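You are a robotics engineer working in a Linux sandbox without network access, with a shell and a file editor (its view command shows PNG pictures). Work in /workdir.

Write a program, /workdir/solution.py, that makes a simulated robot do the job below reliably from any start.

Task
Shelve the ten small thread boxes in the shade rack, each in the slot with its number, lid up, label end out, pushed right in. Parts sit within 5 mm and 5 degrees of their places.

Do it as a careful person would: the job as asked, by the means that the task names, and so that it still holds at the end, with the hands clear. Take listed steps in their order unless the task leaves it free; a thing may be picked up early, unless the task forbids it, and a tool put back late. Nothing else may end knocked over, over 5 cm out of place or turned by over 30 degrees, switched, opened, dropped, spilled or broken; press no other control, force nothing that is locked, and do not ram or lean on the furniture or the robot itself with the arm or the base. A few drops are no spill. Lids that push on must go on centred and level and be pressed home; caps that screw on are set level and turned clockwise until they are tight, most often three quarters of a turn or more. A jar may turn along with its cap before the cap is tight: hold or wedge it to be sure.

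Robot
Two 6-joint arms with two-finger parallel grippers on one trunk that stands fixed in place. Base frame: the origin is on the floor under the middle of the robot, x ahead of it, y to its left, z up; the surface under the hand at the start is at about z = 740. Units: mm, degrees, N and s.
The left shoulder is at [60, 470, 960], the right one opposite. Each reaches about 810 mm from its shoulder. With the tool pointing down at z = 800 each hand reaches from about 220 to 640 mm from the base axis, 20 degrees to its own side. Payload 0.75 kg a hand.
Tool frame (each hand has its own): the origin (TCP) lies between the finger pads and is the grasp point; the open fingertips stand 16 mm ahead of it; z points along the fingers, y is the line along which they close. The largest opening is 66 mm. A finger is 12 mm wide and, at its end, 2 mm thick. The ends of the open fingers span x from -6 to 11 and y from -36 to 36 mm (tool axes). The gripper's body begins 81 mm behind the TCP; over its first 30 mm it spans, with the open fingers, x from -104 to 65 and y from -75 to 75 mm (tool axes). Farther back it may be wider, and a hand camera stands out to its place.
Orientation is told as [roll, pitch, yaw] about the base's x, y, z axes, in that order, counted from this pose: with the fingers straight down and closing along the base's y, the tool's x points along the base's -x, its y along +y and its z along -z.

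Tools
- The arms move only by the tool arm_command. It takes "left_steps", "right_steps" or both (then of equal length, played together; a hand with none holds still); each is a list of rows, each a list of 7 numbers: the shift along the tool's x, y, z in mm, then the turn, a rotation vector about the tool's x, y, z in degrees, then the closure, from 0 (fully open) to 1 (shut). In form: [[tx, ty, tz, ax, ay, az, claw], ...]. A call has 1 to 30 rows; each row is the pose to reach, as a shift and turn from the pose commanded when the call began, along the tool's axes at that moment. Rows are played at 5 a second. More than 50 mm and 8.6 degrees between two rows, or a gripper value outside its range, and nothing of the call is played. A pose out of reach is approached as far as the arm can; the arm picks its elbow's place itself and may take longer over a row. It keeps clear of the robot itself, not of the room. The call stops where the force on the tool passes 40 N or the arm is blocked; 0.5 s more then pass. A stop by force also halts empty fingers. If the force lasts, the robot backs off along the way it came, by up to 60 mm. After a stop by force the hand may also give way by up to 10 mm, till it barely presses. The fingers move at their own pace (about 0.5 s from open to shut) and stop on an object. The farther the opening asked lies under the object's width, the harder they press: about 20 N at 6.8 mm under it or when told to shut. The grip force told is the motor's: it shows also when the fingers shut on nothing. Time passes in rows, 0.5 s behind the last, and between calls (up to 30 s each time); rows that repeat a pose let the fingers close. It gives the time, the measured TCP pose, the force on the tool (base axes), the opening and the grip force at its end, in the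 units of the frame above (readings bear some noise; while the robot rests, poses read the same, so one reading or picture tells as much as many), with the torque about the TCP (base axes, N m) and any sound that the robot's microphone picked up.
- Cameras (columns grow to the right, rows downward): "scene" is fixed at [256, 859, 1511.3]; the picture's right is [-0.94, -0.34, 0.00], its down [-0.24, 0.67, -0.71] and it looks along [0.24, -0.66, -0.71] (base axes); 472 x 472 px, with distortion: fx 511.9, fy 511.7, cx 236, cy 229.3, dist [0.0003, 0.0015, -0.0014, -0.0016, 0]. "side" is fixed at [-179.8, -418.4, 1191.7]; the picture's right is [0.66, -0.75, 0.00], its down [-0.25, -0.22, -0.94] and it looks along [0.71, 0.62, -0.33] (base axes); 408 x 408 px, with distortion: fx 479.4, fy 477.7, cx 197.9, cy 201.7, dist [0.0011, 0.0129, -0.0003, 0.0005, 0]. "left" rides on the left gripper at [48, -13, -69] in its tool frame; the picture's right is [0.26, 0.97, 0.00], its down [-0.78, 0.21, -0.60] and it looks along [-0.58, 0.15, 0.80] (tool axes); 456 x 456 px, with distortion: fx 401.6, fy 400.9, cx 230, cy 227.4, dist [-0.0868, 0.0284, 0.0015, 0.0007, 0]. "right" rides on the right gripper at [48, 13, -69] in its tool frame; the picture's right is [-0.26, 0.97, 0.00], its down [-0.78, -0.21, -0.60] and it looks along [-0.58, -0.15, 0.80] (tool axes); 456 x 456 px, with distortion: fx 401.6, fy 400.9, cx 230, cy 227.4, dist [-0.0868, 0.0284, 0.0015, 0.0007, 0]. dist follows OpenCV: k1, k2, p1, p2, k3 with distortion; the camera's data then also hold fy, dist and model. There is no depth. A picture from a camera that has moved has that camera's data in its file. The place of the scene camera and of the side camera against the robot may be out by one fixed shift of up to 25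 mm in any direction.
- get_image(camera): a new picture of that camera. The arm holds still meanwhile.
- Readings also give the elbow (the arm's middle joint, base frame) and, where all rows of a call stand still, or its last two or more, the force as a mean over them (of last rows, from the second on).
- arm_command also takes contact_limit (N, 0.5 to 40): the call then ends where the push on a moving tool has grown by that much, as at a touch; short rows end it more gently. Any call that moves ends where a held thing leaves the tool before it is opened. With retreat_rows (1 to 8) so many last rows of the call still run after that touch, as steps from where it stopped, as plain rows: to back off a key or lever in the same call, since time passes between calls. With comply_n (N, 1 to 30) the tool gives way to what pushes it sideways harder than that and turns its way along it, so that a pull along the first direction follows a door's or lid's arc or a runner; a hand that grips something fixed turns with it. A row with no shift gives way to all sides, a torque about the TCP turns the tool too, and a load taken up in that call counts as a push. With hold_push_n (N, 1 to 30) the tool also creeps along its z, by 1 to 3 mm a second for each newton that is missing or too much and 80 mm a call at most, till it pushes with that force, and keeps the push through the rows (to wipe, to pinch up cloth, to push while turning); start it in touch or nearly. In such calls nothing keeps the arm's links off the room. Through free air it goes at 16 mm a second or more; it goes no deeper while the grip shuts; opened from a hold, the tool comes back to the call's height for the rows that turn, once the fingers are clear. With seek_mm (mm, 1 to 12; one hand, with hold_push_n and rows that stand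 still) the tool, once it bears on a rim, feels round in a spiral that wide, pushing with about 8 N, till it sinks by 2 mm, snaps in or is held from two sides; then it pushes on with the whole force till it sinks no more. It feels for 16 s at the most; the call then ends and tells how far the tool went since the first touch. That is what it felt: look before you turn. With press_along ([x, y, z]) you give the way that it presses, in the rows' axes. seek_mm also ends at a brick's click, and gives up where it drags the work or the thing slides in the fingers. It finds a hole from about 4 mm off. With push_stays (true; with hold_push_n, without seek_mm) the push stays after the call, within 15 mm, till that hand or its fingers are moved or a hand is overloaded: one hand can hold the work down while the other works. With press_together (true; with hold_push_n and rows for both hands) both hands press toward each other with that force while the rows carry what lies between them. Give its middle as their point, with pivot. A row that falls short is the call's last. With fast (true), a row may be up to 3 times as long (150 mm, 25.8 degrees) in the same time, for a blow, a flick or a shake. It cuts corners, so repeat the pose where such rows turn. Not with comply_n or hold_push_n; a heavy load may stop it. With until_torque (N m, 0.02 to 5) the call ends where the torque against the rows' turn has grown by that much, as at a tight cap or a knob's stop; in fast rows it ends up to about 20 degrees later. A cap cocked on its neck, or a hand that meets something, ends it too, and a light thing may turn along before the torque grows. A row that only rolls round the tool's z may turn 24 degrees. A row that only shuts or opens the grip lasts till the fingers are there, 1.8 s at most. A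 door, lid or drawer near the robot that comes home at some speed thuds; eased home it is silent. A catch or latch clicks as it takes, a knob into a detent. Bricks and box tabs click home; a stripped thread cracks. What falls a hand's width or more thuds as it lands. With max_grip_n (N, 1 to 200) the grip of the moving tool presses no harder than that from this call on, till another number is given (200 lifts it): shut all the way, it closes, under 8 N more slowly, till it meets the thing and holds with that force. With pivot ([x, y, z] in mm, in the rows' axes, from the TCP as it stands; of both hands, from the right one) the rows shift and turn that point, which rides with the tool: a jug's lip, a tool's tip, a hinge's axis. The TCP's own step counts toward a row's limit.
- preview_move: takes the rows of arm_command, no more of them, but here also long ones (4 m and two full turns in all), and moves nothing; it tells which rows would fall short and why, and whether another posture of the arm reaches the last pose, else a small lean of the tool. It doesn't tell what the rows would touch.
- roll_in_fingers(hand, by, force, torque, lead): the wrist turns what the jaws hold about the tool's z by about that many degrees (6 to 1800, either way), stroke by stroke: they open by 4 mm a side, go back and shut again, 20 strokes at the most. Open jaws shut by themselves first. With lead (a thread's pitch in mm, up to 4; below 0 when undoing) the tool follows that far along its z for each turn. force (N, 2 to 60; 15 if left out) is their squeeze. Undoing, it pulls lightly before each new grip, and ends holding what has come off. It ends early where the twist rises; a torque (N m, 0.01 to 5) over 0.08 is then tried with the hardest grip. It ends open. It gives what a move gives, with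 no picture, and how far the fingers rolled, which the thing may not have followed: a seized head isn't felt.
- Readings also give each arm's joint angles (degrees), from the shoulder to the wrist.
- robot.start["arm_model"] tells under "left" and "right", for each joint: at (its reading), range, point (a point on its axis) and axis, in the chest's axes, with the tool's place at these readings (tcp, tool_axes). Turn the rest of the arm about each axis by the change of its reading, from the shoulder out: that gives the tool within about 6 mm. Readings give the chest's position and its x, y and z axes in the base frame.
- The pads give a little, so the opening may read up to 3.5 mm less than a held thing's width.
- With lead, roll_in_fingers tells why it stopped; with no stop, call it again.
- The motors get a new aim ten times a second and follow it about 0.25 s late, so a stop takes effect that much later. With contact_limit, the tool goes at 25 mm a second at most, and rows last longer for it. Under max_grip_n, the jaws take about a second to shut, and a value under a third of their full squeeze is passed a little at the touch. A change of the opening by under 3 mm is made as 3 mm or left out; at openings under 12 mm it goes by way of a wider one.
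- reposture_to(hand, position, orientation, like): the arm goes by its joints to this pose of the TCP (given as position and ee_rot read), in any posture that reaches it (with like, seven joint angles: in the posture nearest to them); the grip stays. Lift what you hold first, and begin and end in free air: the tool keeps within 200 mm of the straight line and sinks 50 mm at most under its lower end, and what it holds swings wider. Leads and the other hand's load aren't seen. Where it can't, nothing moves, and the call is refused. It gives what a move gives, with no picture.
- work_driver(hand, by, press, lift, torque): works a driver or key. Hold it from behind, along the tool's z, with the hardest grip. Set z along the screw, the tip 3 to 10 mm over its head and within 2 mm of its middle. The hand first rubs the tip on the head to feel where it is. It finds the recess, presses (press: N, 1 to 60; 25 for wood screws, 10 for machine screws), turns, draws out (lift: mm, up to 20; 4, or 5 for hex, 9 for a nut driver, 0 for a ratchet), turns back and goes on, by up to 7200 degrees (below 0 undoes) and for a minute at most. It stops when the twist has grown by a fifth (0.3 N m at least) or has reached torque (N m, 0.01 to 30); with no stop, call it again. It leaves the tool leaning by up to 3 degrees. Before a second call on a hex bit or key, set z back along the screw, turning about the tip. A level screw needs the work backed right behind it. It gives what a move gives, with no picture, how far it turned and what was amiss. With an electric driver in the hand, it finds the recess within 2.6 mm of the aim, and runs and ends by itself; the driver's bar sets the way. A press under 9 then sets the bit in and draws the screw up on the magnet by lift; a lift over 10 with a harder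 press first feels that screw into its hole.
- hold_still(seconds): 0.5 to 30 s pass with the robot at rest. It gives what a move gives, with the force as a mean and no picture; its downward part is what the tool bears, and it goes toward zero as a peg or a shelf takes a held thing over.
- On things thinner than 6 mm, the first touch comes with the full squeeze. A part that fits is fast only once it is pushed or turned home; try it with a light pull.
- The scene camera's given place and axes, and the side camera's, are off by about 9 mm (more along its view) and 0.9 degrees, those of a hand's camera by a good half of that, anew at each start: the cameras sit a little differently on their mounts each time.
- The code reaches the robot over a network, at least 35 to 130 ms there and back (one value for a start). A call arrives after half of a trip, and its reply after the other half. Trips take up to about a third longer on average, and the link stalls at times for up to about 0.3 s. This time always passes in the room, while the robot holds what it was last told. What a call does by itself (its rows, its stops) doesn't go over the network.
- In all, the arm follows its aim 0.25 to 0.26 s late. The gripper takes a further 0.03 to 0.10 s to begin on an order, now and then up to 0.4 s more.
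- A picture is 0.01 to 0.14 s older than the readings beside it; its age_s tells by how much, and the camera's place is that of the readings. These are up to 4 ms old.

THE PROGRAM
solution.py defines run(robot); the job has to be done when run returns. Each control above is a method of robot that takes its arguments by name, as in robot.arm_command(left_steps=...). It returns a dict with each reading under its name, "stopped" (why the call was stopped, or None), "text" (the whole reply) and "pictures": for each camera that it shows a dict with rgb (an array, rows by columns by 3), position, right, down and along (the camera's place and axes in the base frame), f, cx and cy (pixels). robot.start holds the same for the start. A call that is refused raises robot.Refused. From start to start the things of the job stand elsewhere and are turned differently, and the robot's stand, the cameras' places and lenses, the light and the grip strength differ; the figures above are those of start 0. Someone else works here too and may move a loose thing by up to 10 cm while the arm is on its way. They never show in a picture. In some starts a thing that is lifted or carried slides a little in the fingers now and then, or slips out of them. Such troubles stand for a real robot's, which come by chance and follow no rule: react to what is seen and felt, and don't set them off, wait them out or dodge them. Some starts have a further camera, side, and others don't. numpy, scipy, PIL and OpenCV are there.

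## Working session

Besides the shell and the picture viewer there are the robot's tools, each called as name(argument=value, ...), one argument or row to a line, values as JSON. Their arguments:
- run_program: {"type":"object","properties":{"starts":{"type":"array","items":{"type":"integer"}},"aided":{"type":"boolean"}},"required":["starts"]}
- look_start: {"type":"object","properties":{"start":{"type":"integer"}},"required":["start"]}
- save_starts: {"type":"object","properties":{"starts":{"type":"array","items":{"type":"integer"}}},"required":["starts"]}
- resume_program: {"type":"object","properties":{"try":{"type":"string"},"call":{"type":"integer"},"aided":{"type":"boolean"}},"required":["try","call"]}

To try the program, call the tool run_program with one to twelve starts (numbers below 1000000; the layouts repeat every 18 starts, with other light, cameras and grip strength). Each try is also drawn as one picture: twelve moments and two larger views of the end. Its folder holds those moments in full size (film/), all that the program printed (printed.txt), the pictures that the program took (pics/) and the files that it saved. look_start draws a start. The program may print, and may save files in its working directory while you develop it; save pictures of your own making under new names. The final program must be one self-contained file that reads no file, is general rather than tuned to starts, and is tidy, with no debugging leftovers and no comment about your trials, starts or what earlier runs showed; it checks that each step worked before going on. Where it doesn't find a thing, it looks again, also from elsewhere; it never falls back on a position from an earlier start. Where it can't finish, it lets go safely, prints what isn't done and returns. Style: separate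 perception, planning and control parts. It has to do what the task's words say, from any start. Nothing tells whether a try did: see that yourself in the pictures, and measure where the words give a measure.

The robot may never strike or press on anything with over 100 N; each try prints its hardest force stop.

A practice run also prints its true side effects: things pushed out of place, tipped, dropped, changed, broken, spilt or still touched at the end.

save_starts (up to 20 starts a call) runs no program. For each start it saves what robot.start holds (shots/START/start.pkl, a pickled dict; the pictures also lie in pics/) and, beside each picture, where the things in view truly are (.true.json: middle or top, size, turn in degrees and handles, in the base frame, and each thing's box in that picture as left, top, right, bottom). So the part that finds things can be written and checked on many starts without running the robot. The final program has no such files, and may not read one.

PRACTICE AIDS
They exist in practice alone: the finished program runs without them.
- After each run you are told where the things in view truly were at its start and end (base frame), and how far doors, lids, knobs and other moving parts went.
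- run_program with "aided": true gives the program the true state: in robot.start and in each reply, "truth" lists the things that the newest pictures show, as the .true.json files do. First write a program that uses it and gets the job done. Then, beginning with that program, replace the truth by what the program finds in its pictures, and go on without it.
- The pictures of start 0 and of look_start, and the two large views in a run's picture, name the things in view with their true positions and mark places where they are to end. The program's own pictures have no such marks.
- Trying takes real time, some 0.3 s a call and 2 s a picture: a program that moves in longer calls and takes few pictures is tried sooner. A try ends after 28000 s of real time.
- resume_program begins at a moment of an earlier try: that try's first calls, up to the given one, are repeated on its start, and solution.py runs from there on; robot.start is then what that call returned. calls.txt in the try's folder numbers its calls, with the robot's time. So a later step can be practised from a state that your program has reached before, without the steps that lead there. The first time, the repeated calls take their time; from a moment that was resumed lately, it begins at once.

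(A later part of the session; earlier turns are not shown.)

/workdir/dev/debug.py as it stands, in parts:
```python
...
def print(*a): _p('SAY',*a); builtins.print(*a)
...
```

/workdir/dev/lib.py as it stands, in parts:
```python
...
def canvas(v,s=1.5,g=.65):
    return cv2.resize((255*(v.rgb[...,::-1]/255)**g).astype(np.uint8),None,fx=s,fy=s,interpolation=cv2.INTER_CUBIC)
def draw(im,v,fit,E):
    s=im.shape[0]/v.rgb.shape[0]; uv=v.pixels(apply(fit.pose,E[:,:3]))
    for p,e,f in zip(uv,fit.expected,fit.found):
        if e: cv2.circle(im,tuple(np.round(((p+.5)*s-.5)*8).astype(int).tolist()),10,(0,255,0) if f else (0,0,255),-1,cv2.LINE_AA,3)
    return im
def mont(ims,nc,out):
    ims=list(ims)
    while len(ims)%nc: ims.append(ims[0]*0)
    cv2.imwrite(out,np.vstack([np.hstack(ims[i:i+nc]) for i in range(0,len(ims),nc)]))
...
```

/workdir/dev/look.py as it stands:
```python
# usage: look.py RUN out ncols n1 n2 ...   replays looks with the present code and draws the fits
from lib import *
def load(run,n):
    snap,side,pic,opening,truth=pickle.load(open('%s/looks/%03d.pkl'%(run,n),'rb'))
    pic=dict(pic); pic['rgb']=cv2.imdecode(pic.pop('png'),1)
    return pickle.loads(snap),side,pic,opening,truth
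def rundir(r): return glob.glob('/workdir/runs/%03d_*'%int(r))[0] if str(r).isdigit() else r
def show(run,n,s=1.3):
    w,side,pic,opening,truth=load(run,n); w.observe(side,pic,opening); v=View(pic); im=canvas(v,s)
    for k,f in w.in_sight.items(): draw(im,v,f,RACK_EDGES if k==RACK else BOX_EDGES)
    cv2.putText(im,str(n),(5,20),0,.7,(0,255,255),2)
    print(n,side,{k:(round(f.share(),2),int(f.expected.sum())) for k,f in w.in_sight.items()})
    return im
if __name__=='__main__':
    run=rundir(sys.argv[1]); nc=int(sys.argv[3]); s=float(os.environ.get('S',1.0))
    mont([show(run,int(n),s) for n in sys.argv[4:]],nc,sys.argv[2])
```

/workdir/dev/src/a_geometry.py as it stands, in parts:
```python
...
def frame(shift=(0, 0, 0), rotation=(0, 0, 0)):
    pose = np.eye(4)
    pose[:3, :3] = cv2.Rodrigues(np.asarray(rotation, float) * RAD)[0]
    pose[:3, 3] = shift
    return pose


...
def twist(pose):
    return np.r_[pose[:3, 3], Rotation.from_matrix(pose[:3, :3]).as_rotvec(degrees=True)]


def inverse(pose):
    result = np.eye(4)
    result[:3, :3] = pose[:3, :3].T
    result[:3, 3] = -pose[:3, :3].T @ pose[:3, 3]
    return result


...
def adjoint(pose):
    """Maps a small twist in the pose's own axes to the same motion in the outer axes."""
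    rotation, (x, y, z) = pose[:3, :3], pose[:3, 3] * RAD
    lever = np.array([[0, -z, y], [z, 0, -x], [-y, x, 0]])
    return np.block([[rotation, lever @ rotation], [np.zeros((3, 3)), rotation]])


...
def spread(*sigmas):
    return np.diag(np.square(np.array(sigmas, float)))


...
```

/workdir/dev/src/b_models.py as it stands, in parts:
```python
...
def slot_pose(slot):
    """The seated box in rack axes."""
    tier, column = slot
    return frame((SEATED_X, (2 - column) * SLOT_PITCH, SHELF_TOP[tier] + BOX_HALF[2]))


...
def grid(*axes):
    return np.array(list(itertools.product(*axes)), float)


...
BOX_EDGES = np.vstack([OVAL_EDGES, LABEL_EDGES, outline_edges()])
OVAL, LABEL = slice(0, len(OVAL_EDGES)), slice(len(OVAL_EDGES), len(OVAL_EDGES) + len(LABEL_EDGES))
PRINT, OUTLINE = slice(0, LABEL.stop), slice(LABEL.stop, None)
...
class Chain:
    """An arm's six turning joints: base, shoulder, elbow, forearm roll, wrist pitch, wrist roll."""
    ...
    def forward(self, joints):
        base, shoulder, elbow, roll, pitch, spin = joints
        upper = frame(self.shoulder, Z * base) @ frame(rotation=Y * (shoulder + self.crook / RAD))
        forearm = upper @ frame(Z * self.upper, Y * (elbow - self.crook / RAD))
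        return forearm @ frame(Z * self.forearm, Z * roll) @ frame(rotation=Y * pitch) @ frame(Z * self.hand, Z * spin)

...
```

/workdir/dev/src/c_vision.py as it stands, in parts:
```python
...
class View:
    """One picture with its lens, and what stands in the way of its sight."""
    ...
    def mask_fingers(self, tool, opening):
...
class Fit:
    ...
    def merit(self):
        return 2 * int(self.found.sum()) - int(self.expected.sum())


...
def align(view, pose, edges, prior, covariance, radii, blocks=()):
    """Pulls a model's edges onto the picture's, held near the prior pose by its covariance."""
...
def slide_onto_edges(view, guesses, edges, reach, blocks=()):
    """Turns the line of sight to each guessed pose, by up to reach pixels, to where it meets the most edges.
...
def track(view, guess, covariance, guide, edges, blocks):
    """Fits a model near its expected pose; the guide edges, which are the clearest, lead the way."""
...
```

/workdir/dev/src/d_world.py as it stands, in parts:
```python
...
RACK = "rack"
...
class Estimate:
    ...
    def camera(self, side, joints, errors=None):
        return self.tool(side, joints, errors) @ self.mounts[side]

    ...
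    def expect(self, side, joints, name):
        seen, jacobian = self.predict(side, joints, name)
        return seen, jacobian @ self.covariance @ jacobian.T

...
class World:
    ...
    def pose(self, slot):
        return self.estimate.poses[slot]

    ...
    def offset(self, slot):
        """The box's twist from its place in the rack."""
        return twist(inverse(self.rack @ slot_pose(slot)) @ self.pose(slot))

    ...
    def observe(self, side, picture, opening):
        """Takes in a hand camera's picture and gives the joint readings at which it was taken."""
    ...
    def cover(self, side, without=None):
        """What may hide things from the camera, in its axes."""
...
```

```bash
cd /workdir; f(){ sed -E 's/dtool \[[^]]*\]//; s/ +/ /g' | cut -c1-190; }; grep -A22 "look 123 " runs/009_start8/log.txt | f; grep "offset" runs/009_start8/log.txt | tail -3; echo; grep -B9 -A12 "held up" runs/009_start10/log.txt | f; echo;  grep -B12 -A9 "DRAW_OUT" runs/009_start11/log.txt | head -30| f; cd dev; S=1 python look.py 009_start8 ../v/a.png 4 2>/dev/null; cat > lk.py <<'E'
from look import *
import io,contextlib
ims=[]
for a in sys.argv[3:]:
    r,n=a.split(':')
    with contextlib.redirect_stdout(io.StringIO()): im=show(glob.glob('/workdir/runs/%s_start%s'%tuple(r.split('_')))[0],int(n),float(os.environ.get('S',1)))
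    cv2.putText(im,r,(70,20),0,.6,(0,255,255),2); ims.append(im)
mont(ims,int(sys.argv[2]),sys.argv[1])
E
python lk.py ../v/a.png 4 009_8:{123,125,126,130} 009_10:{77,78} 009_4:13 009_9:{64,75} 009_6:{9,48} 009_7:40
```

```text
[497 969] look 123 l 12:0.97/150 rack:1.00/58 13:0.75/83 11:0.78/92 held [-32.9 0.1 5.8 -0.4 -12. -1. ] True MOVED 13[ 9.5 -2. -1.9 -2.3 -0.5 2.8] 
[497 969] nose [-43.5 -0.1 4.4] rpy [ 0.1 -0. -0. ]
[498 971] mv l 10.0 [418. 142. 876.] err [-0.9 -0.8 -0.3] w 48.6
[499 971] look 124 l 12:0.94/150 rack:1.00/79 11:0.71/109 13:0.76/62 held [-32.8 0.1 5.8 -0.4 -12. -1. ] True 
[499 971] nose [-22.4 -0.6 3.5] rpy [-0.2 0.2 0.1]
[500 974] mv l 10.0 [466. 142. 874.] err [-0.9 -0.3 -1. ] w 48.6
[501 975] mv l 10.0 [468. 143. 872.] err [ 0.5 0.3 -0.4] w 48.6
[503 978] mv l 15.0 [420. 142. 875.] err [-0.1 -0.2 -0.6] w 60.7
[504 978] look 125 l rack:0.98/257 11:0.77/127 12:1.00/159 02:0.79/33 13:0.75/87 MOVED 13[-4. 0.9 1. 0.3 0.2 -0.1] 
[504 978] PUSH ((1, 2), array([-45.2, 0.5, -0.2, -0.1, 0.5, 0.1]))
[506 985] mv l 15.0 [415. 142. 882.] err [-0.4 -0.7 2. ] w 27.7
[507 988] mv l 10.0 [475. 144. 880.] err [-1.3 1.1 -0.2] w 27.7
[508 990] mv l 22.0 [416. 143. 904.] err [-0.1 0.2 2. ] w 27.7
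[510 991] look 126 l rack:0.98/198 00:0.88/49 01:0.86/72 02:0.90/68 03:0.98/53 11:0.98/131 12:0.97/159 13:0.74/112 
[510 991] offset [-2.8 1. -0.1 -0. 0.8 0.2]
[510 991] PUSH ((1, 2), array([-2.8, 1. , -0.1, -0. , 0.8, 0.2]))
[511 993] mv l 34.0 [428. 143. 899.] err [-0.5 0.7 -0.4] w 65.6
[513 997] mv l 15.0 [458. 143. 880.] err [ 0.2 0.8 -0.1] w 27.7
[514 999] mv l 10.0 [475. 141. 879.] err [-1.3 -1.4 -0.3] w 27.7
[515 1001] mv l 22.0 [425. 142. 902.] err [-0.3 0. 0.6] w 27.7
[517 1002] look 127 l rack:0.98/171 00:0.88/42 01:0.87/71 02:0.91/67 03:1.00/40 11:0.99/134 12:0.97/159 13:0.74/107 
[517 1002] offset [-2.5 1.2 -0.1 -0.1 0.7 -0. ]
[517 1002] PUSH ((1, 2), array([-2.5, 1.2, -0.1, -0.1, 0.7, -0. ]))
[841 1514]   offset [-2.3  0.9  0.1 -0.   0.6  0. ]
[848 1526]   offset [-2.3  1.1  0.1 -0.   0.6 -0. ]
[855 1537]   offset [-2.2  1.3  0.1  0.   0.6 -0. ]

[270 514] DO ('left', (0, 1), '12', array([-26., 3., 42., 0., 0.]), array([537.5, -64.5, 767.2, -0. , -0. , -36.7]), None)
[271 518] mv l 34.0 [489. -30. 844.] err [-2.6 -0. 1.3] w 65.8
[272 518] look 75 l 01:0.97/90 
[273 520] mv l 22.0 [514. -49. 810.] err [-2.4 -0.3 1.6] w 65.8
[274 522] mv l 10.0 [517. -48. 806.] err [ 0.3 1.1 -2.4] w 65.8
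[275 523] mv l 10.0 [515. -50. 812.] err [-1.4 -1.1 3.5] w 65.8
[276 524] mv l 10.0 [518. -51. 813.] err [ 1.9 -2.1 4.9] w 65.8
[277 526] mv l 22.0 [491. -30. 843.] err [-0.8 0.3 0. ] w 65.8
[278 526] look 76 l 01:0.98/89 
[278 526] SAY Trying again: the hand is held up.
[278 526] DO ('left', (0, 1), '17', array([-42., 3., 42., 0., 0.]), array([537.4, -64.4, 767.2, -0. , -0. , -36.7]), None)
[279 528] mv l 34.0 [491. -29. 842.] err [-0.8 1.3 -0.9] w 65.8
[280 528] look 77 l 01:0.97/90 
[281 530] mv l 22.0 [504. -39. 810.] err [0.3 0.4 1.5] w 65.8
[282 531] mv l 10.0 [505. -40. 808.] err [ 1.3 -0.3 -0.2] w 65.8
[283 533] mv l 10.0 [503. -40. 770.] err [-1.1 -0.8 -0.7] w 65.8
[285 537] mv l 15.0 [502. -42. 832.] err [-0.6 -0.4 -2.4] w 48.8
[286 537] look 78 l held [-42. 0. 3. 0. -42. 0.] False 
[287 540] mv l 15.0 [504. -38. 778.] err [ 0.2 1.4 -2.6] w 48.8
[288 542] mv l 5.0 [505. -39. 771.] err [0.9 0.5 2.3] w 48.8
[290 546] mv l 22.0 [504. -38. 844.] err [0.2 1.4 1. ] w 65.8
[291 546] look 79 l 01:0.99/76 

[143 264] look 42 l 12:0.91/47 held [-33.6 0.3 4. 0.6 -42.5 1.1] True 
[144 270] mv l 22.0 [424. 193. 889.] err [ 0.3 -0.7 -0.5] w 48.6
[145 270] look 43 l 12:0.92/48 rack:0.99/89 held [-34.2 0.1 4.7 0.2 -44.1 0.7] True 
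[145 270] nose [-65.2 0.6 13.1] rpy [0.2 1.9 0.5]
[146 273] mv l 10.0 [445. 194. 875.] err [-0.2 0.6 -1. ] w 48.6
[147 274] mv l 10.0 [446. 194. 875.] err [ 0.7 -0.3 -0.7] w 48.6
[148 274] look 44 l 12:0.94/47 rack:1.00/89 held [-33.8 0.3 4.1 0.4 -42.9 1. ] True 
[148 274] nose [-43. -1.2 6.1] rpy [-0.1 -1. -0.5]
[149 276] mv l 10.0 [445. 193. 875.] err [-0.6 -0.7 -0.3] w 48.6
[150 278] mv l 10.0 [466. 194. 874.] err [-0.3 -0.4 -1.2] w 48.6
[151 278] look 45 l 12:0.86/49 rack:1.00/90 held [-37.8 -0. 8.9 -0.1 -54.4 0.4] True 
[151 278] nose [-22.3 1.5 -23.8] rpy [ 0.4 11.6 0.7]
[151 278] DRAW_OUT 
[152 283] mv l 10.0 [419. 193. 894.] err [-0.4 -0.2 -0.3] w 48.6
[153 283] look 46 l 12:0.94/47 rack:0.99/134 held [-33.6 0.4 3.8 0.6 -42.2 1.2] True 
[153 283] nose [-71.4 -2. 44. ] rpy [ -0.6 -11.7 -0.8]
[154 288] mv l 10.0 [446. 195. 874.] err [ 0.2 0.9 -0.8] w 48.6
[155 288] look 47 l 12:0.94/48 rack:1.00/60 held [-34.1 0.2 4.6 0.3 -43.9 0.8] True 
[155 288] nose [-42.5 2. -0.6] rpy [-0. 1.7 0.3]
[155 288] DRAW_OUT 
[156 291] mv l 10.0 [423. 195. 888.] err [-0.4 1.3 -1.7] w 48.6
[157 291] look 48 l 12:0.89/47 rack:0.95/95 held [-33.8 0.3 4.2 0.5 -43. 1. ] True 
[157 291] nose [-66. 0.5 17.7] rpy [ 0.1 -0.5 -0.5]
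[158 293] mv l 10.0 [445. 194. 876.] err [-0.6 -0.2 0.1] w 48.6
[159 293] look 49 l 12:0.90/48 rack:1.00/75 held [-34. 0.2 4.4 0.4 -43.4 0.9] True 
[159 293] nose [-43.7 -0.4 3.8] rpy [-0. 0.2 -0.2]
[160 295] mv l 10.0 [466. 194. 874.] err [-0.3 -0.1 -0.9] w 48.6
[161 295] look 50 l 12:0.87/47 rack:1.00/91 held [-33.8 0.3 4.2 0.5 -42.9 1. ] True 
[161 295] nose [-22.6 -0.5 3.9] rpy [ 0.1 -0.4 -0.3]
```

View /workdir/v/a.png

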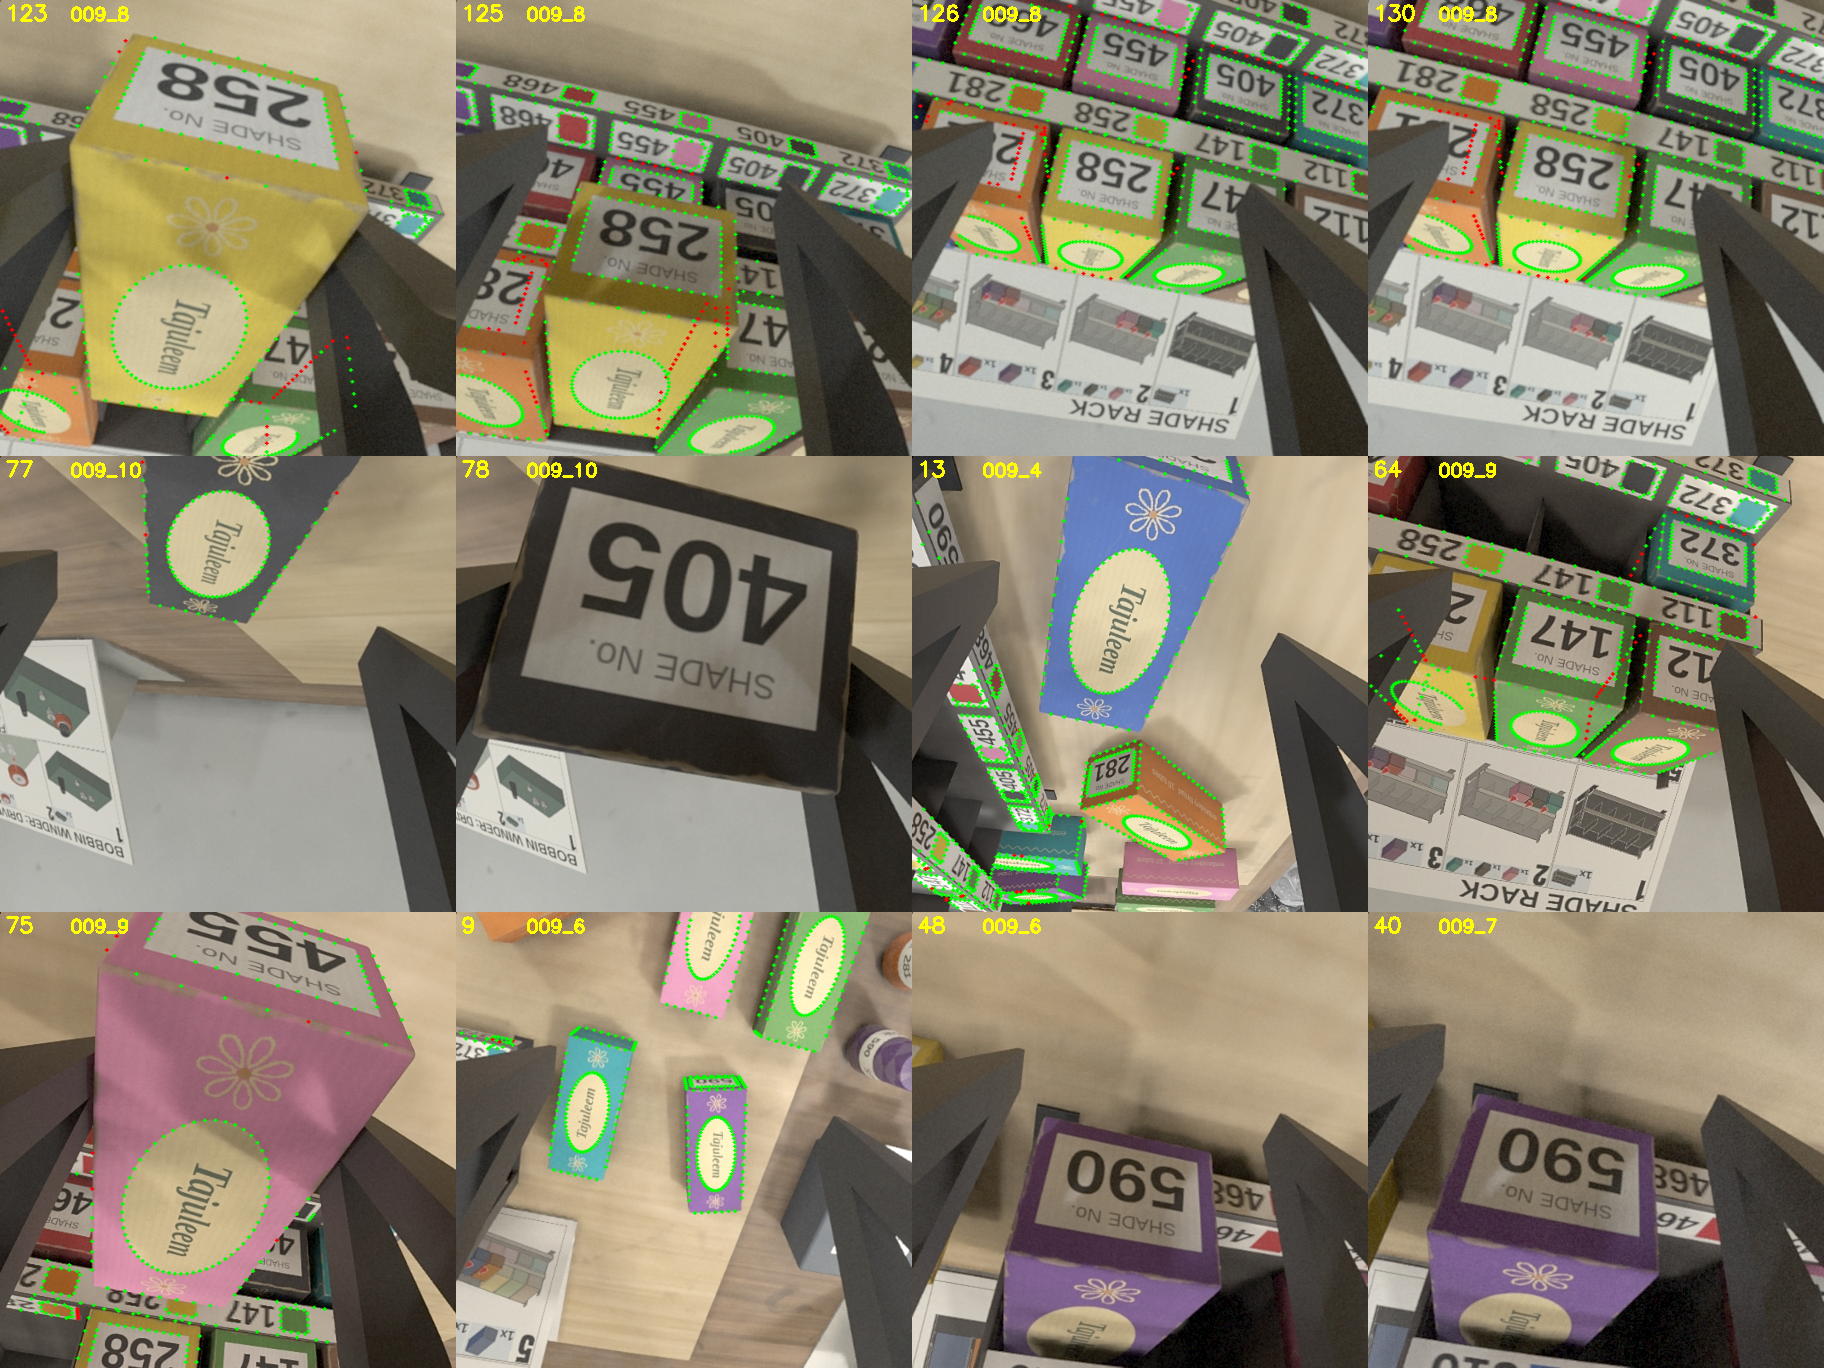

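```bash
cd /workdir/dev; python - <<'E'
from look import *
def parts(f): return [(int(f.found[p].sum()),int(f.expected[p].sum())) for p in (OVAL,LABEL,OUTLINE)]
ims=[]
for r,n,k in (('009_start6',48,(0,4)),('009_start7',40,(0,4))):
    w,side,pic,opening,truth=load('/workdir/runs/'+r,n); w.observe(side,pic,opening); v=View(pic); v.mask_fingers(inverse(w.estimate.mounts[side]),opening)
    g,c=w.estimate.expect(side,w.last_joints[side],k); bl=w.cover(side,k); f=track(v,g,c,BOX_EDGES[PRINT],BOX_EDGES,bl)
    print(parts(f),twist(inverse(g)@f.pose),list(w.in_sight),w.offset(k)); im=draw(canvas(v,1),v,f,BOX_EDGES); ims.append(im)
w,side,pic,opening,truth=load('/workdir/runs/009_start10',78); v=View(pic); m=w.estimate.mounts[side]; v.mask_fingers(inverse(m),opening)
held=w.load.pose; mp=adjoint(inverse(held)); f=track(v,inverse(m)@held,mp@spread(3,.7,3,1.2,2.5,1.2)@mp.T,BOX_EDGES[PRINT],BOX_EDGES,[]); print(parts(f),twist(m@f.pose@inverse(held))); ims.append(draw(canvas(v,1),v,f,BOX_EDGES))
best=None
for dx,dz,sw in grid((-10,0,10),(-5,5,15),range(-20,21,10)):
    g=inverse(m)@frame((dx,0,dz),(0,sw,0))@held; g=slide_onto_edges(v,[g],BOX_EDGES[PRINT],40)[0]
    f=align(v,g,BOX_EDGES,g,spread(20,20,20,10,10,10),(20,15,12,9,6,4,3,2))
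    if best is None or f.merit()>best.merit(): best=f
print(parts(best),twist(m@best.pose@inverse(held))); ims.append(draw(canvas(v,1),v,best,BOX_EDGES))
mont(ims,4,'../v/a.png')
for n in (119,122,126,130,170):
    w,side,pic,opening,truth=load('/workdir/runs/009_start8',n); w.observe(side,pic,opening)
    R=w.in_sight.get(RACK)
    if R: print(n,{k:(twist(inverse(R.pose@slot_pose(k))@f.pose)[0].round(1).item(),w.offset(k)[0].round(1).item()) for k,f in w.in_sight.items() if k!=RACK},twist(inverse(w.rack)@w.estimate.camera(side,w.last_joints[side])@R.pose))
E
cat > drag.py <<'E'
from lib import *
for run in sorted(glob.glob('/workdir/runs/%s*'%sys.argv[1]))[:5]:
    M=[m for m in pickle.load(open(run+'/moves.pkl','rb')) if m[0]=='left' and not m[8]]
    ch=Chain(pickle.load(open('/workdir/shots/0/start.pkl','rb')),'left')
    q0,goal,q1,aim,s0,s1=[np.array([m[i] for m in M]) for i in range(1,7)]; ld=np.array([m[9] for m in M]); 
    reach=np.array([np.linalg.norm((ch.forward(q)[:3,3]-ch.shoulder)[:2]) for q in q1]); lead=aim-q1
    print(run[-8:],len(M))
    for j in range(6):
        mv=np.abs(q1[:,j]-q0[:,j]); big=mv>1; sm=(mv<.6)&(np.abs(goal[:,j]-q0[:,j])>.06)&(s0[:,j]!=s1[:,j])
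        A=np.c_[np.ones(len(M)),(reach-450)/100,ld,s1[:,j],s1[:,j]*(reach-450)/100]; c=np.linalg.lstsq(A[big],lead[big,j],rcond=None)[0]; r=lead[:,j]-A@c
        print('  ',j,c,'rms %.2f'%r[big].std(),'err big %.2f'%np.sqrt(np.mean((q1-goal)[big,j]**2)),'| small reversals',sm.sum(),'lead resid*sense %.2f +- %.2f'%((r*s1[:,j])[sm].mean(),(r*s1[:,j])[sm].std()),'overshoot %.2f +- %.2f'%(((q1-goal)*s1)[sm,j].mean(),((q1-goal)*s1)[sm,j].std()))
E
python drag.py 009_start1; python drag.py 009_start5
```

```text
[(38, 46), (40, 40), (45, 50)] [-0.6  -0.55  0.84  0.26  0.08 -0.03] [] [-55.41   0.31  -0.93  -0.23   0.11   0.15]
[(36, 45), (40, 40), (43, 50)] [-0.18 -0.99  3.33 -0.19  0.01  0.12] [] [-55.3    1.39  -3.41   0.16   0.33  -0.43]
[(0, 0), (28, 28), (8, 18)] [ 1.48 -0.17  1.31 -0.45  1.66 -0.79]
[(0, 0), (28, 28), (8, 18)] [ 1.48 -0.16  1.33 -0.54  1.68 -0.84]
122 {(1, 2): (-137.1, -167.1), (1, 3): (-0.1, -1.7), (1, 1): (-0.3, -1.0)} [-0.12  0.06  0.26  0.03 -0.25 -0.02]
126 {(0, 0): (-1.5, -1.6), (0, 1): (-2.0, -1.8), (0, 2): (-2.3, -1.3), (0, 3): (-2.4, -1.8), (1, 1): (-1.0, -0.9), (1, 2): (-3.0, -2.8), (1, 3): (-1.2, 0.6)} [ 0.16  0.22 -0.28  0.04  0.02  0.15]
130 {(0, 0): (-1.5, -1.4), (0, 1): (-1.8, -1.7), (0, 2): (-2.1, -1.5), (0, 3): (-2.2, -1.8), (1, 1): (-1.0, -0.9), (1, 2): (-2.5, -2.3), (1, 3): (-2.3, -1.3)} [ 0.13  0.14 -0.22  0.01 -0.01  0.04]
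170 {(0, 1): (-1.7, -1.7), (0, 2): (-1.9, -1.9), (0, 3): (-2.4, -2.0), (0, 4): (-1.9, -1.1), (1, 2): (-1.9, -1.7), (1, 3): (-2.6, -2.4), (1, 4): (-1.3, -1.2)} [-0.03  0.41 -0.18  0.03  0.08  0.01]
_start10 158
   0 [-0.03 -0.01 -0.    0.17 -0.03] rms 0.12 err big 0.12 | small reversals 20 lead resid*sense -0.01 +- 0.12 overshoot 0.01 +- 0.10
   1 [-1.19 -0.28 -0.24  1.    0.14] rms 0.17 err big 0.21 | small reversals 16 lead resid*sense 0.01 +- 0.15 overshoot -0.09 +- 0.17
   2 [-0.33 -0.03  0.01  0.46  0.02] rms 0.23 err big 0.25 | small reversals 16 lead resid*sense -0.02 +- 0.15 overshoot 0.04 +- 0.11
   3 [ 0.15 -0.   -0.12  0.18  0.04] rms 0.41 err big 0.44 | small reversals 29 lead resid*sense -0.08 +- 0.18 overshoot 0.01 +- 0.18
   4 [ 0.01 -0.   -0.14  0.21 -0.01] rms 0.24 err big 0.28 | small reversals 22 lead resid*sense 0.06 +- 0.15 overshoot -0.06 +- 0.14
   5 [-0.1  -0.04  0.08  0.25  0.09] rms 0.42 err big 0.44 | small reversals 18 lead resid*sense -0.11 +- 0.22 overshoot 0.03 +- 0.22
_start11 161
   0 [-0.03  0.01  0.04  0.18  0.  ] rms 0.10 err big 0.11 | small reversals 15 lead resid*sense 0.05 +- 0.10 overshoot -0.05 +- 0.10
   1 [-1.23 -0.28 -0.23  1.09  0.2 ] rms 0.17 err big 0.23 | small reversals 15 lead resid*sense -0.02 +- 0.13 overshoot -0.06 +- 0.16
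   2 [-0.36 -0.04  0.02  0.43  0.  ] rms 0.28 err big 0.30 | small reversals 13 lead resid*sense 0.02 +- 0.21 overshoot -0.05 +- 0.20
   3 [ 0.12  0.08 -0.03  0.14  0.04] rms 0.29 err big 0.34 | small reversals 34 lead resid*sense 0.05 +- 0.19 overshoot -0.11 +- 0.16
   4 [ 0.05 -0.02 -0.09  0.22 -0.02] rms 0.21 err big 0.23 | small reversals 16 lead resid*sense 0.02 +- 0.22 overshoot -0.01 +- 0.20
   5 [-0.08 -0.06  0.06  0.2   0.03] rms 0.30 err big 0.33 | small reversals 20 lead resid*sense 0.10 +- 0.24 overshoot -0.10 +- 0.21
9_start5 165
   0 [ 0.01  0.03 -0.02  0.18 -0.  ] rms 0.13 err big 0.15 | small reversals 18 lead resid*sense 0.01 +- 0.11 overshoot -0.04 +- 0.10
   1 [-1.23 -0.38 -0.21  1.1   0.19] rms 0.19 err big 0.25 | small reversals 13 lead resid*sense -0.01 +- 0.15 overshoot -0.17 +- 0.11
   2 [-0.24  0.06 -0.    0.43  0.03] rms 0.24 err big 0.27 | small reversals 14 lead resid*sense -0.06 +- 0.18 overshoot 0.03 +- 0.15
   3 [ 0.18  0.03 -0.03  0.19  0.03] rms 0.33 err big 0.37 | small reversals 25 lead resid*sense 0.03 +- 0.21 overshoot -0.09 +- 0.19
   4 [-0.07 -0.01 -0.05  0.11 -0.08] rms 0.24 err big 0.27 | small reversals 17 lead resid*sense 0.02 +- 0.17 overshoot -0.01 +- 0.17
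   5 [-0.12  0.05  0.05  0.19 -0.04] rms 0.38 err big 0.40 | small reversals 24 lead resid*sense 0.03 +- 0.24 overshoot -0.10 +- 0.26
```

View /workdir/v/a.png

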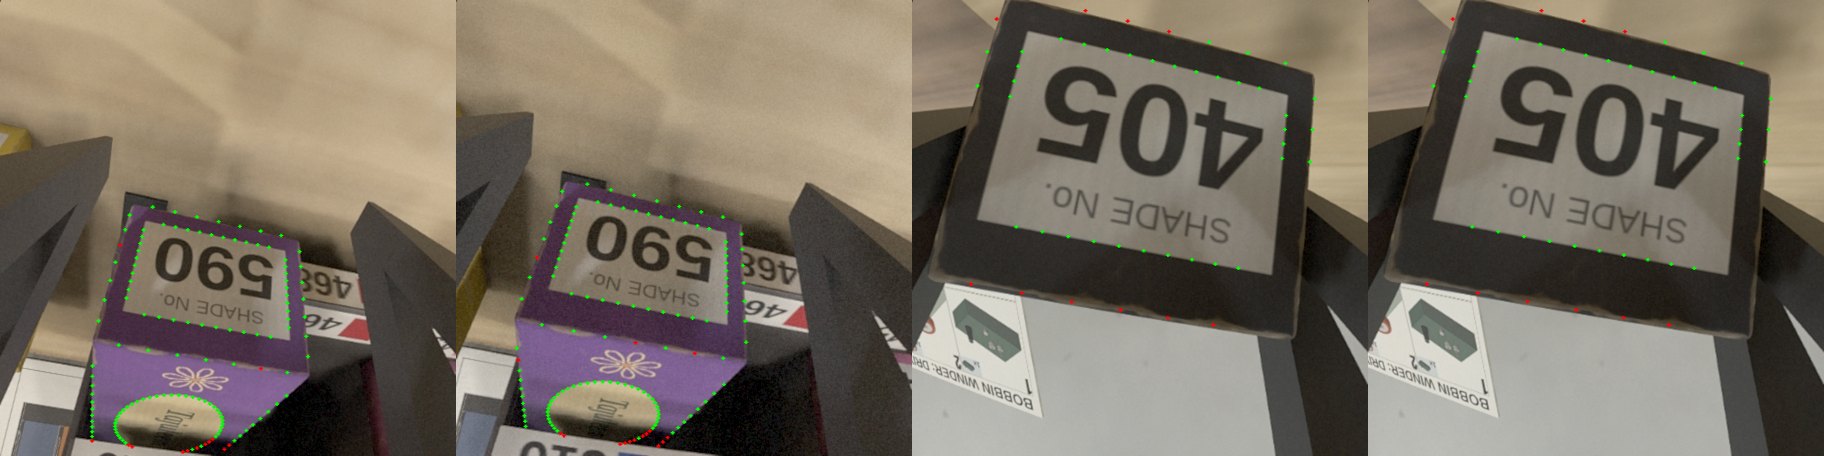

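```bash
cd /workdir/dev; wc -l src/*; cat src/a_geometry.py src/b_models.py
```

```text
  108 src/a_geometry.py
  203 src/b_models.py
  368 src/c_vision.py
  306 src/d_world.py
  318 src/e_planning.py
  140 src/f_control.py
  292 src/g_task.py
 1735 total
"""Shelves ten thread boxes in the shade rack.

Parts: geometry and part models, perception, world state, planning, control and the task.
Units are mm, degrees, N and s. A pose is a 4 x 4 matrix; a twist is a shift and a rotation vector.
"""
import itertools
import math
from dataclasses import dataclass

import cv2
import numpy as np
from scipy.spatial.transform import Rotation

# ======================================================================================
# Geometry
# ======================================================================================

X, Y, Z = np.eye(3)
RAD = math.pi / 180


def frame(shift=(0, 0, 0), rotation=(0, 0, 0)):
    pose = np.eye(4)
    pose[:3, :3] = cv2.Rodrigues(np.asarray(rotation, float) * RAD)[0]
    pose[:3, 3] = shift
    return pose


def nudge(vector):
    return frame(vector[:3], vector[3:])


def twist(pose):
    return np.r_[pose[:3, 3], Rotation.from_matrix(pose[:3, :3]).as_rotvec(degrees=True)]


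def inverse(pose):
    result = np.eye(4)
    result[:3, :3] = pose[:3, :3].T
    result[:3, 3] = -pose[:3, :3].T @ pose[:3, 3]
    return result


def apply(pose, points):
    """Points carried by one pose, or by each of a stack of poses."""
    points = np.asarray(points, float)
    if pose.ndim == 3:
        return points @ pose[:, :3, :3].transpose(0, 2, 1) + pose[:, None, :3, 3]
    return points @ pose[:3, :3].T + pose[:3, 3]


def adjoint(pose):
    """Maps a small twist in the pose's own axes to the same motion in the outer axes."""
    rotation, (x, y, z) = pose[:3, :3], pose[:3, 3] * RAD
    lever = np.array([[0, -z, y], [z, 0, -x], [-y, x, 0]])
    return np.block([[rotation, lever @ rotation], [np.zeros((3, 3)), rotation]])


def blend(start, goal, share):
    return start @ nudge(twist(inverse(start) @ goal) * share)


def unit(vectors):
    return vectors / (np.linalg.norm(vectors, axis=-1, keepdims=True) + 1e-12)


def heading(pose):
    return math.degrees(math.atan2(pose[1, 0], pose[0, 0]))


def wrap(angle):
    return (angle + 180) % 360 - 180


def gap(first, second):
    return float(np.linalg.norm(first[:3, 3] - second[:3, 3]))


def spread(*sigmas):
    return np.diag(np.square(np.array(sigmas, float)))


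@dataclass
class Block:
    """An oriented cuboid."""
    pose: np.ndarray
    half: np.ndarray

    @staticmethod
    def between(pose, low, high):
        low, high = np.array(low, float), np.array(high, float)
        return Block(pose @ frame((low + high) / 2), (high - low) / 2)

    def distance(self, points):
        excess = np.abs(apply(inverse(self.pose), points.reshape(-1, 3))) - self.half
        outside = np.linalg.norm(np.maximum(excess, 0), axis=1)
        return (outside + np.minimum(excess.max(1), 0)).reshape(points.shape[:-1])

    def hides(self, eye, points):
        local = inverse(self.pose)
        eye = apply(local, eye)
        rays = apply(local, points) - eye
        rays[np.abs(rays) < 1e-9] = 1e-9
        near, far = (-self.half - eye) / rays, (self.half - eye) / rays
        enter, leave = np.minimum(near, far).max(1), np.maximum(near, far).min(1)
        return (enter < np.minimum(leave, 0.995)) & (leave > 0)


# ======================================================================================
# Part models
# ======================================================================================

BOARD_Z = 746.0

# Box axes: origin in the middle, x from the label end to the nose, z through the lid.
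BOX_HALF = np.array([60.0, 25.0, 21.0])
OVAL_HALF = np.array([36.0, 16.87])
BEVELLED_HALF = np.array([59.8, 24.45, 20.65])
LABEL_Y, LABEL_Z = (-19.8, 19.8), (-15.0, 12.55)

# Rack axes: origin under the middle, x into the slots, y to the left, z up.
SLOT_PITCH = 56.0
SHELF_FRONT = (-74.0, -48.9)
SHELF_TOP = (34.4, 100.4)
LIP_HEIGHT = 17.5
SEATED_X = 11.2
SLOTS = [(tier, column) for tier in (0, 1) for column in range(5)]

# Finger corners in tool axes, y counted outward from the inner face.
FINGER_CORNERS = np.array([[16.7, 17.5, -20], [9.2, 2.4, 16], [9.2, 0, 16], [-0.65, 0, 16], [-16.7, 4.4, -30]])
FINGERTIP = np.array([-0.7, 0.0, 16.0])


def slot_pose(slot):
    """The seated box in rack axes."""
    tier, column = slot
    return frame((SEATED_X, (2 - column) * SLOT_PITCH, SHELF_TOP[tier] + BOX_HALF[2]))


def stroke(start, end, bright, faces, count, signed=True):
    """Samples of a straight edge: point, way to its brighter side, tangent, two face normals, sign flag."""
    start, end = np.asarray(start, float), np.asarray(end, float)
    points = start + np.linspace(0.12, 0.88, count)[:, None] * (end - start)
    rest = np.r_[bright, unit(end - start), faces[0], faces[-1], signed]
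    return np.hstack([points, np.tile(rest, (count, 1))])


def panel(origin, first, first_span, second, second_span, face, bright_inside, count):
    """The four edges of a printed rectangle."""
    sign, edges = (1 if bright_inside else -1), []
    for u, u_span, v, v_span in ((first, first_span, second, second_span), (second, second_span, first, first_span)):
        for level, inward in zip(v_span, (v, -v)):
            base = origin + level * v
            edges.append(stroke(base + u_span[0] * u, base + u_span[1] * u, sign * inward, [face], count))
    return np.vstack(edges)


def slot_origin(slot):
    tier, column = slot
    return np.array([SHELF_FRONT[tier], (2 - column) * SLOT_PITCH, SHELF_TOP[tier]])


def slot_edges(slot):
    """The printed labels on top and in front of a slot."""
    origin = slot_origin(slot)
    edges = [panel(origin, X, (3.4, 23.2), Y, (-23.7, 23.7), Z, True, 6),
             panel(origin, X, (5.45, 21.2), Y, (6.75, 21.1), Z, False, 3),
             panel(origin, Z, (-14.7, -3.2), Y, (6.75, 21.1), -X, False, 4),
             stroke(origin - 33 * Y - Z, origin + 33 * Y - Z, -Z, [-X], 6)]
    if slot[0] == 1:
        edges.append(stroke(origin - 33 * Y - 17 * Z, origin + 33 * Y - 17 * Z, Z, [-X], 6))
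    return np.vstack(edges)


def oval_edges(count=56):
    angle = np.arange(count) * 2 * math.pi / count
    cos, sin, zero = np.cos(angle), np.sin(angle), np.zeros(count)
    tangent = unit(np.c_[-OVAL_HALF[0] * sin, OVAL_HALF[1] * cos, zero])
    points = np.c_[OVAL_HALF[0] * cos, OVAL_HALF[1] * sin, zero + BOX_HALF[2]]
    return np.c_[points, np.cross(Z, tangent), tangent, np.tile(np.r_[Z, Z, 1], (count, 1))]


def outline_edges():
    edges = []
    for along, u, v in ((X, Y, Z), (Y, Z, X), (Z, X, Y)):
        for s, t in itertools.product((-1, 1), repeat=2):
            middle, reach = (s * u + t * v) * BEVELLED_HALF, along * BOX_HALF
            count = 14 if along is X else 7
            edges.append(stroke(middle - reach, middle + reach, s * u + t * v, [s * u, t * v], count, signed=False))
    return np.vstack(edges)


def finger_corners(opening, side):
    return (FINGER_CORNERS + Y * opening / 2) * (1, side, 1)


def finger_edges(opening):
    """The fingers' outline as the hand's camera sees it."""
    edges = []
    for side in (-1, 1):
        root_near, tip_near, tip_inner, tip_far, root_far = finger_corners(opening, side)
        edges += [stroke(tip_near, root_near, X + side * Y, [np.zeros(3)], 20),
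                  stroke(tip_inner, tip_far, Z - side * Y, [np.zeros(3)], 8),
                  stroke(tip_far, root_far, -X - side * Y, [np.zeros(3)], 20)]
    return np.vstack(edges)


def grid(*axes):
    return np.array(list(itertools.product(*axes)), float)


RACK_EDGES = np.vstack([slot_edges(slot) for slot in SLOTS])
OVAL_EDGES = oval_edges()
LABEL_EDGES = panel(-BOX_HALF[0] * X, Y, LABEL_Y, Z, LABEL_Z, -X, True, 10)
BOX_EDGES = np.vstack([OVAL_EDGES, LABEL_EDGES, outline_edges()])
OVAL, LABEL = slice(0, len(OVAL_EDGES)), slice(len(OVAL_EDGES), len(OVAL_EDGES) + len(LABEL_EDGES))
PRINT, OUTLINE = slice(0, LABEL.stop), slice(LABEL.stop, None)
HALF_TURN = frame(rotation=(0, 0, 180))


def rack_solids(rack):
    """The shelves and side walls, a little undersize, as things that hide others."""
    spans = [((-73.3, -139, 18), (74, 139, 33.7)), ((-48.2, -139, 83.5), (74, 139, 99.7)),
             ((-33, 141, 0), (74, 144, 135)), ((-33, -144, 0), (74, -141, 135))]
    return [Block.between(rack, *span) for span in spans]


def rack_bulk(rack):
    """The room that the rack takes when it is full."""
    return [Block.between(rack, (SHELF_FRONT[0], -146, 0), (74, 146, SHELF_TOP[0])),
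            Block.between(rack, (SHELF_FRONT[1], -146, 0), (74, 146, 150))]


def keep_outs(rack):
    """The board, what stands behind and beside it, and the robot's own stand."""
    base = np.eye(4)
    return [Block.between(rack, (-900, -900, -200), (900, 900, 0)),
            Block.between(rack, (100, -215, 0), (500, 215, 150)),
            Block.between(rack, (135, -1200, 0), (500, 1200, 270)),
            Block.between(rack, (-260, 425, 0), (500, 900, 95)),
            Block.between(rack, (-260, -900, 0), (500, -540, 130)),
            Block.between(base, (-400, -700, 0), (185, 700, 850)),
            Block.between(base, (-100, 380, 0), (150, 560, 1010)),
            Block.between(base, (-100, -560, 0), (150, -380, 1010))]


def shell(low, high, spacing):
    """Points on the faces of a cuboid."""
    points = grid(*[np.linspace(a, b, int((b - a) / spacing) + 2) for a, b in zip(low, high)])
    return points[(np.isclose(points, low) | np.isclose(points, high)).any(1)]


def finger_points(opening):
    """Points on both fingers in tool axes, tips first."""
    points = []
    for z in (16, 9, 2, -6, -15, -25, -36, -48, -62):
        rise = min(16 - z, 64)
        points.append(grid(np.linspace(-0.7 - 0.38 * rise, 9.2 + 0.28 * rise, 2 + rise // 14),
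                           np.outer((-1, 1), opening / 2 + np.array([0, 2.4 + 0.43 * rise])).ravel(), (z,)))
    return np.vstack(points)


TIP_COUNT = 16
HAND_POINTS = np.vstack([shell((-18, -76, -97), (33, 76, -72), 30), shell((35, -35, -88), (70, 35, -65), 36),
                         shell((-108, -32, -145), (-55, 32, -103), 33), shell((-34, -34, -240), (34, 34, -110), 50)])
BOX_POINTS = shell(-BOX_HALF, BOX_HALF, 26)
DOWN = frame(rotation=(0, 180, 0))


class Chain:
    """An arm's six turning joints: base, shoulder, elbow, forearm roll, wrist pitch, wrist roll."""

    def __init__(self, start, side):
        model = start["arm_model"][side]
        points = np.array(model["point"])
        upper = points[3] - points[1]
        self.shoulder = points[1] + start["chest position"]
        self.upper, self.forearm = np.linalg.norm(upper), np.linalg.norm(points[5] - points[3])
        self.hand = np.linalg.norm(model["tcp"] - points[5])
        bend = math.acos(upper @ (points[5] - points[3]) / self.upper / self.forearm)
        self.crook = model["at"][3] * RAD - bend
        self.low, self.high = np.delete(model["range"], 2, axis=0).T + np.array([[3], [-3]])
        self.low[2], self.high[2], self.low[4] = 26, 162, 10

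    def forward(self, joints):
        base, shoulder, elbow, roll, pitch, spin = joints
        upper = frame(self.shoulder, Z * base) @ frame(rotation=Y * (shoulder + self.crook / RAD))
        forearm = upper @ frame(Z * self.upper, Y * (elbow - self.crook / RAD))
        return forearm @ frame(Z * self.forearm, Z * roll) @ frame(rotation=Y * pitch) @ frame(Z * self.hand, Z * spin)

    def solve(self, poses):
        """Joint angles for one pose or a stack of poses; NaN where out of reach."""
        x, y, z = np.moveaxis(poses[..., :3, 3] - poses[..., :3, 2] * self.hand - self.shoulder, -1, 0)
        square, a, b = x * x + y * y + z * z, self.upper, self.forearm
        with np.errstate(invalid="ignore"):
            shoulder = np.arctan2(np.hypot(x, y), z) - np.arccos((a * a + square - b * b) / (2 * a * np.sqrt(square)))
            elbow = np.arccos((square - a * a - b * b) / (2 * a * b))
        base, slope = np.arctan2(y, x), shoulder + elbow
        outward = np.stack([np.cos(base), np.sin(base), 0 * base], -1)
        along = outward * np.sin(slope)[..., None] + Z * np.cos(slope)[..., None]
        across = np.cross(Z, outward)
        wrist = np.stack([np.cross(across, along), across, along], -2) @ poses[..., :3, :3]
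        return np.stack([base, shoulder - self.crook, elbow + self.crook,
                         np.arctan2(wrist[..., 1, 2], wrist[..., 0, 2]), np.arccos(np.clip(wrist[..., 2, 2], -1, 1)),
                         np.arctan2(wrist[..., 2, 1], -wrist[..., 2, 0])], -1) / RAD

    def margin(self, joints):
        """Degrees left to the nearest joint limit or stretched posture; below zero if there are none."""
        return np.nan_to_num(np.minimum(joints - self.low, self.high - joints).min(-1), nan=-99.0)
```

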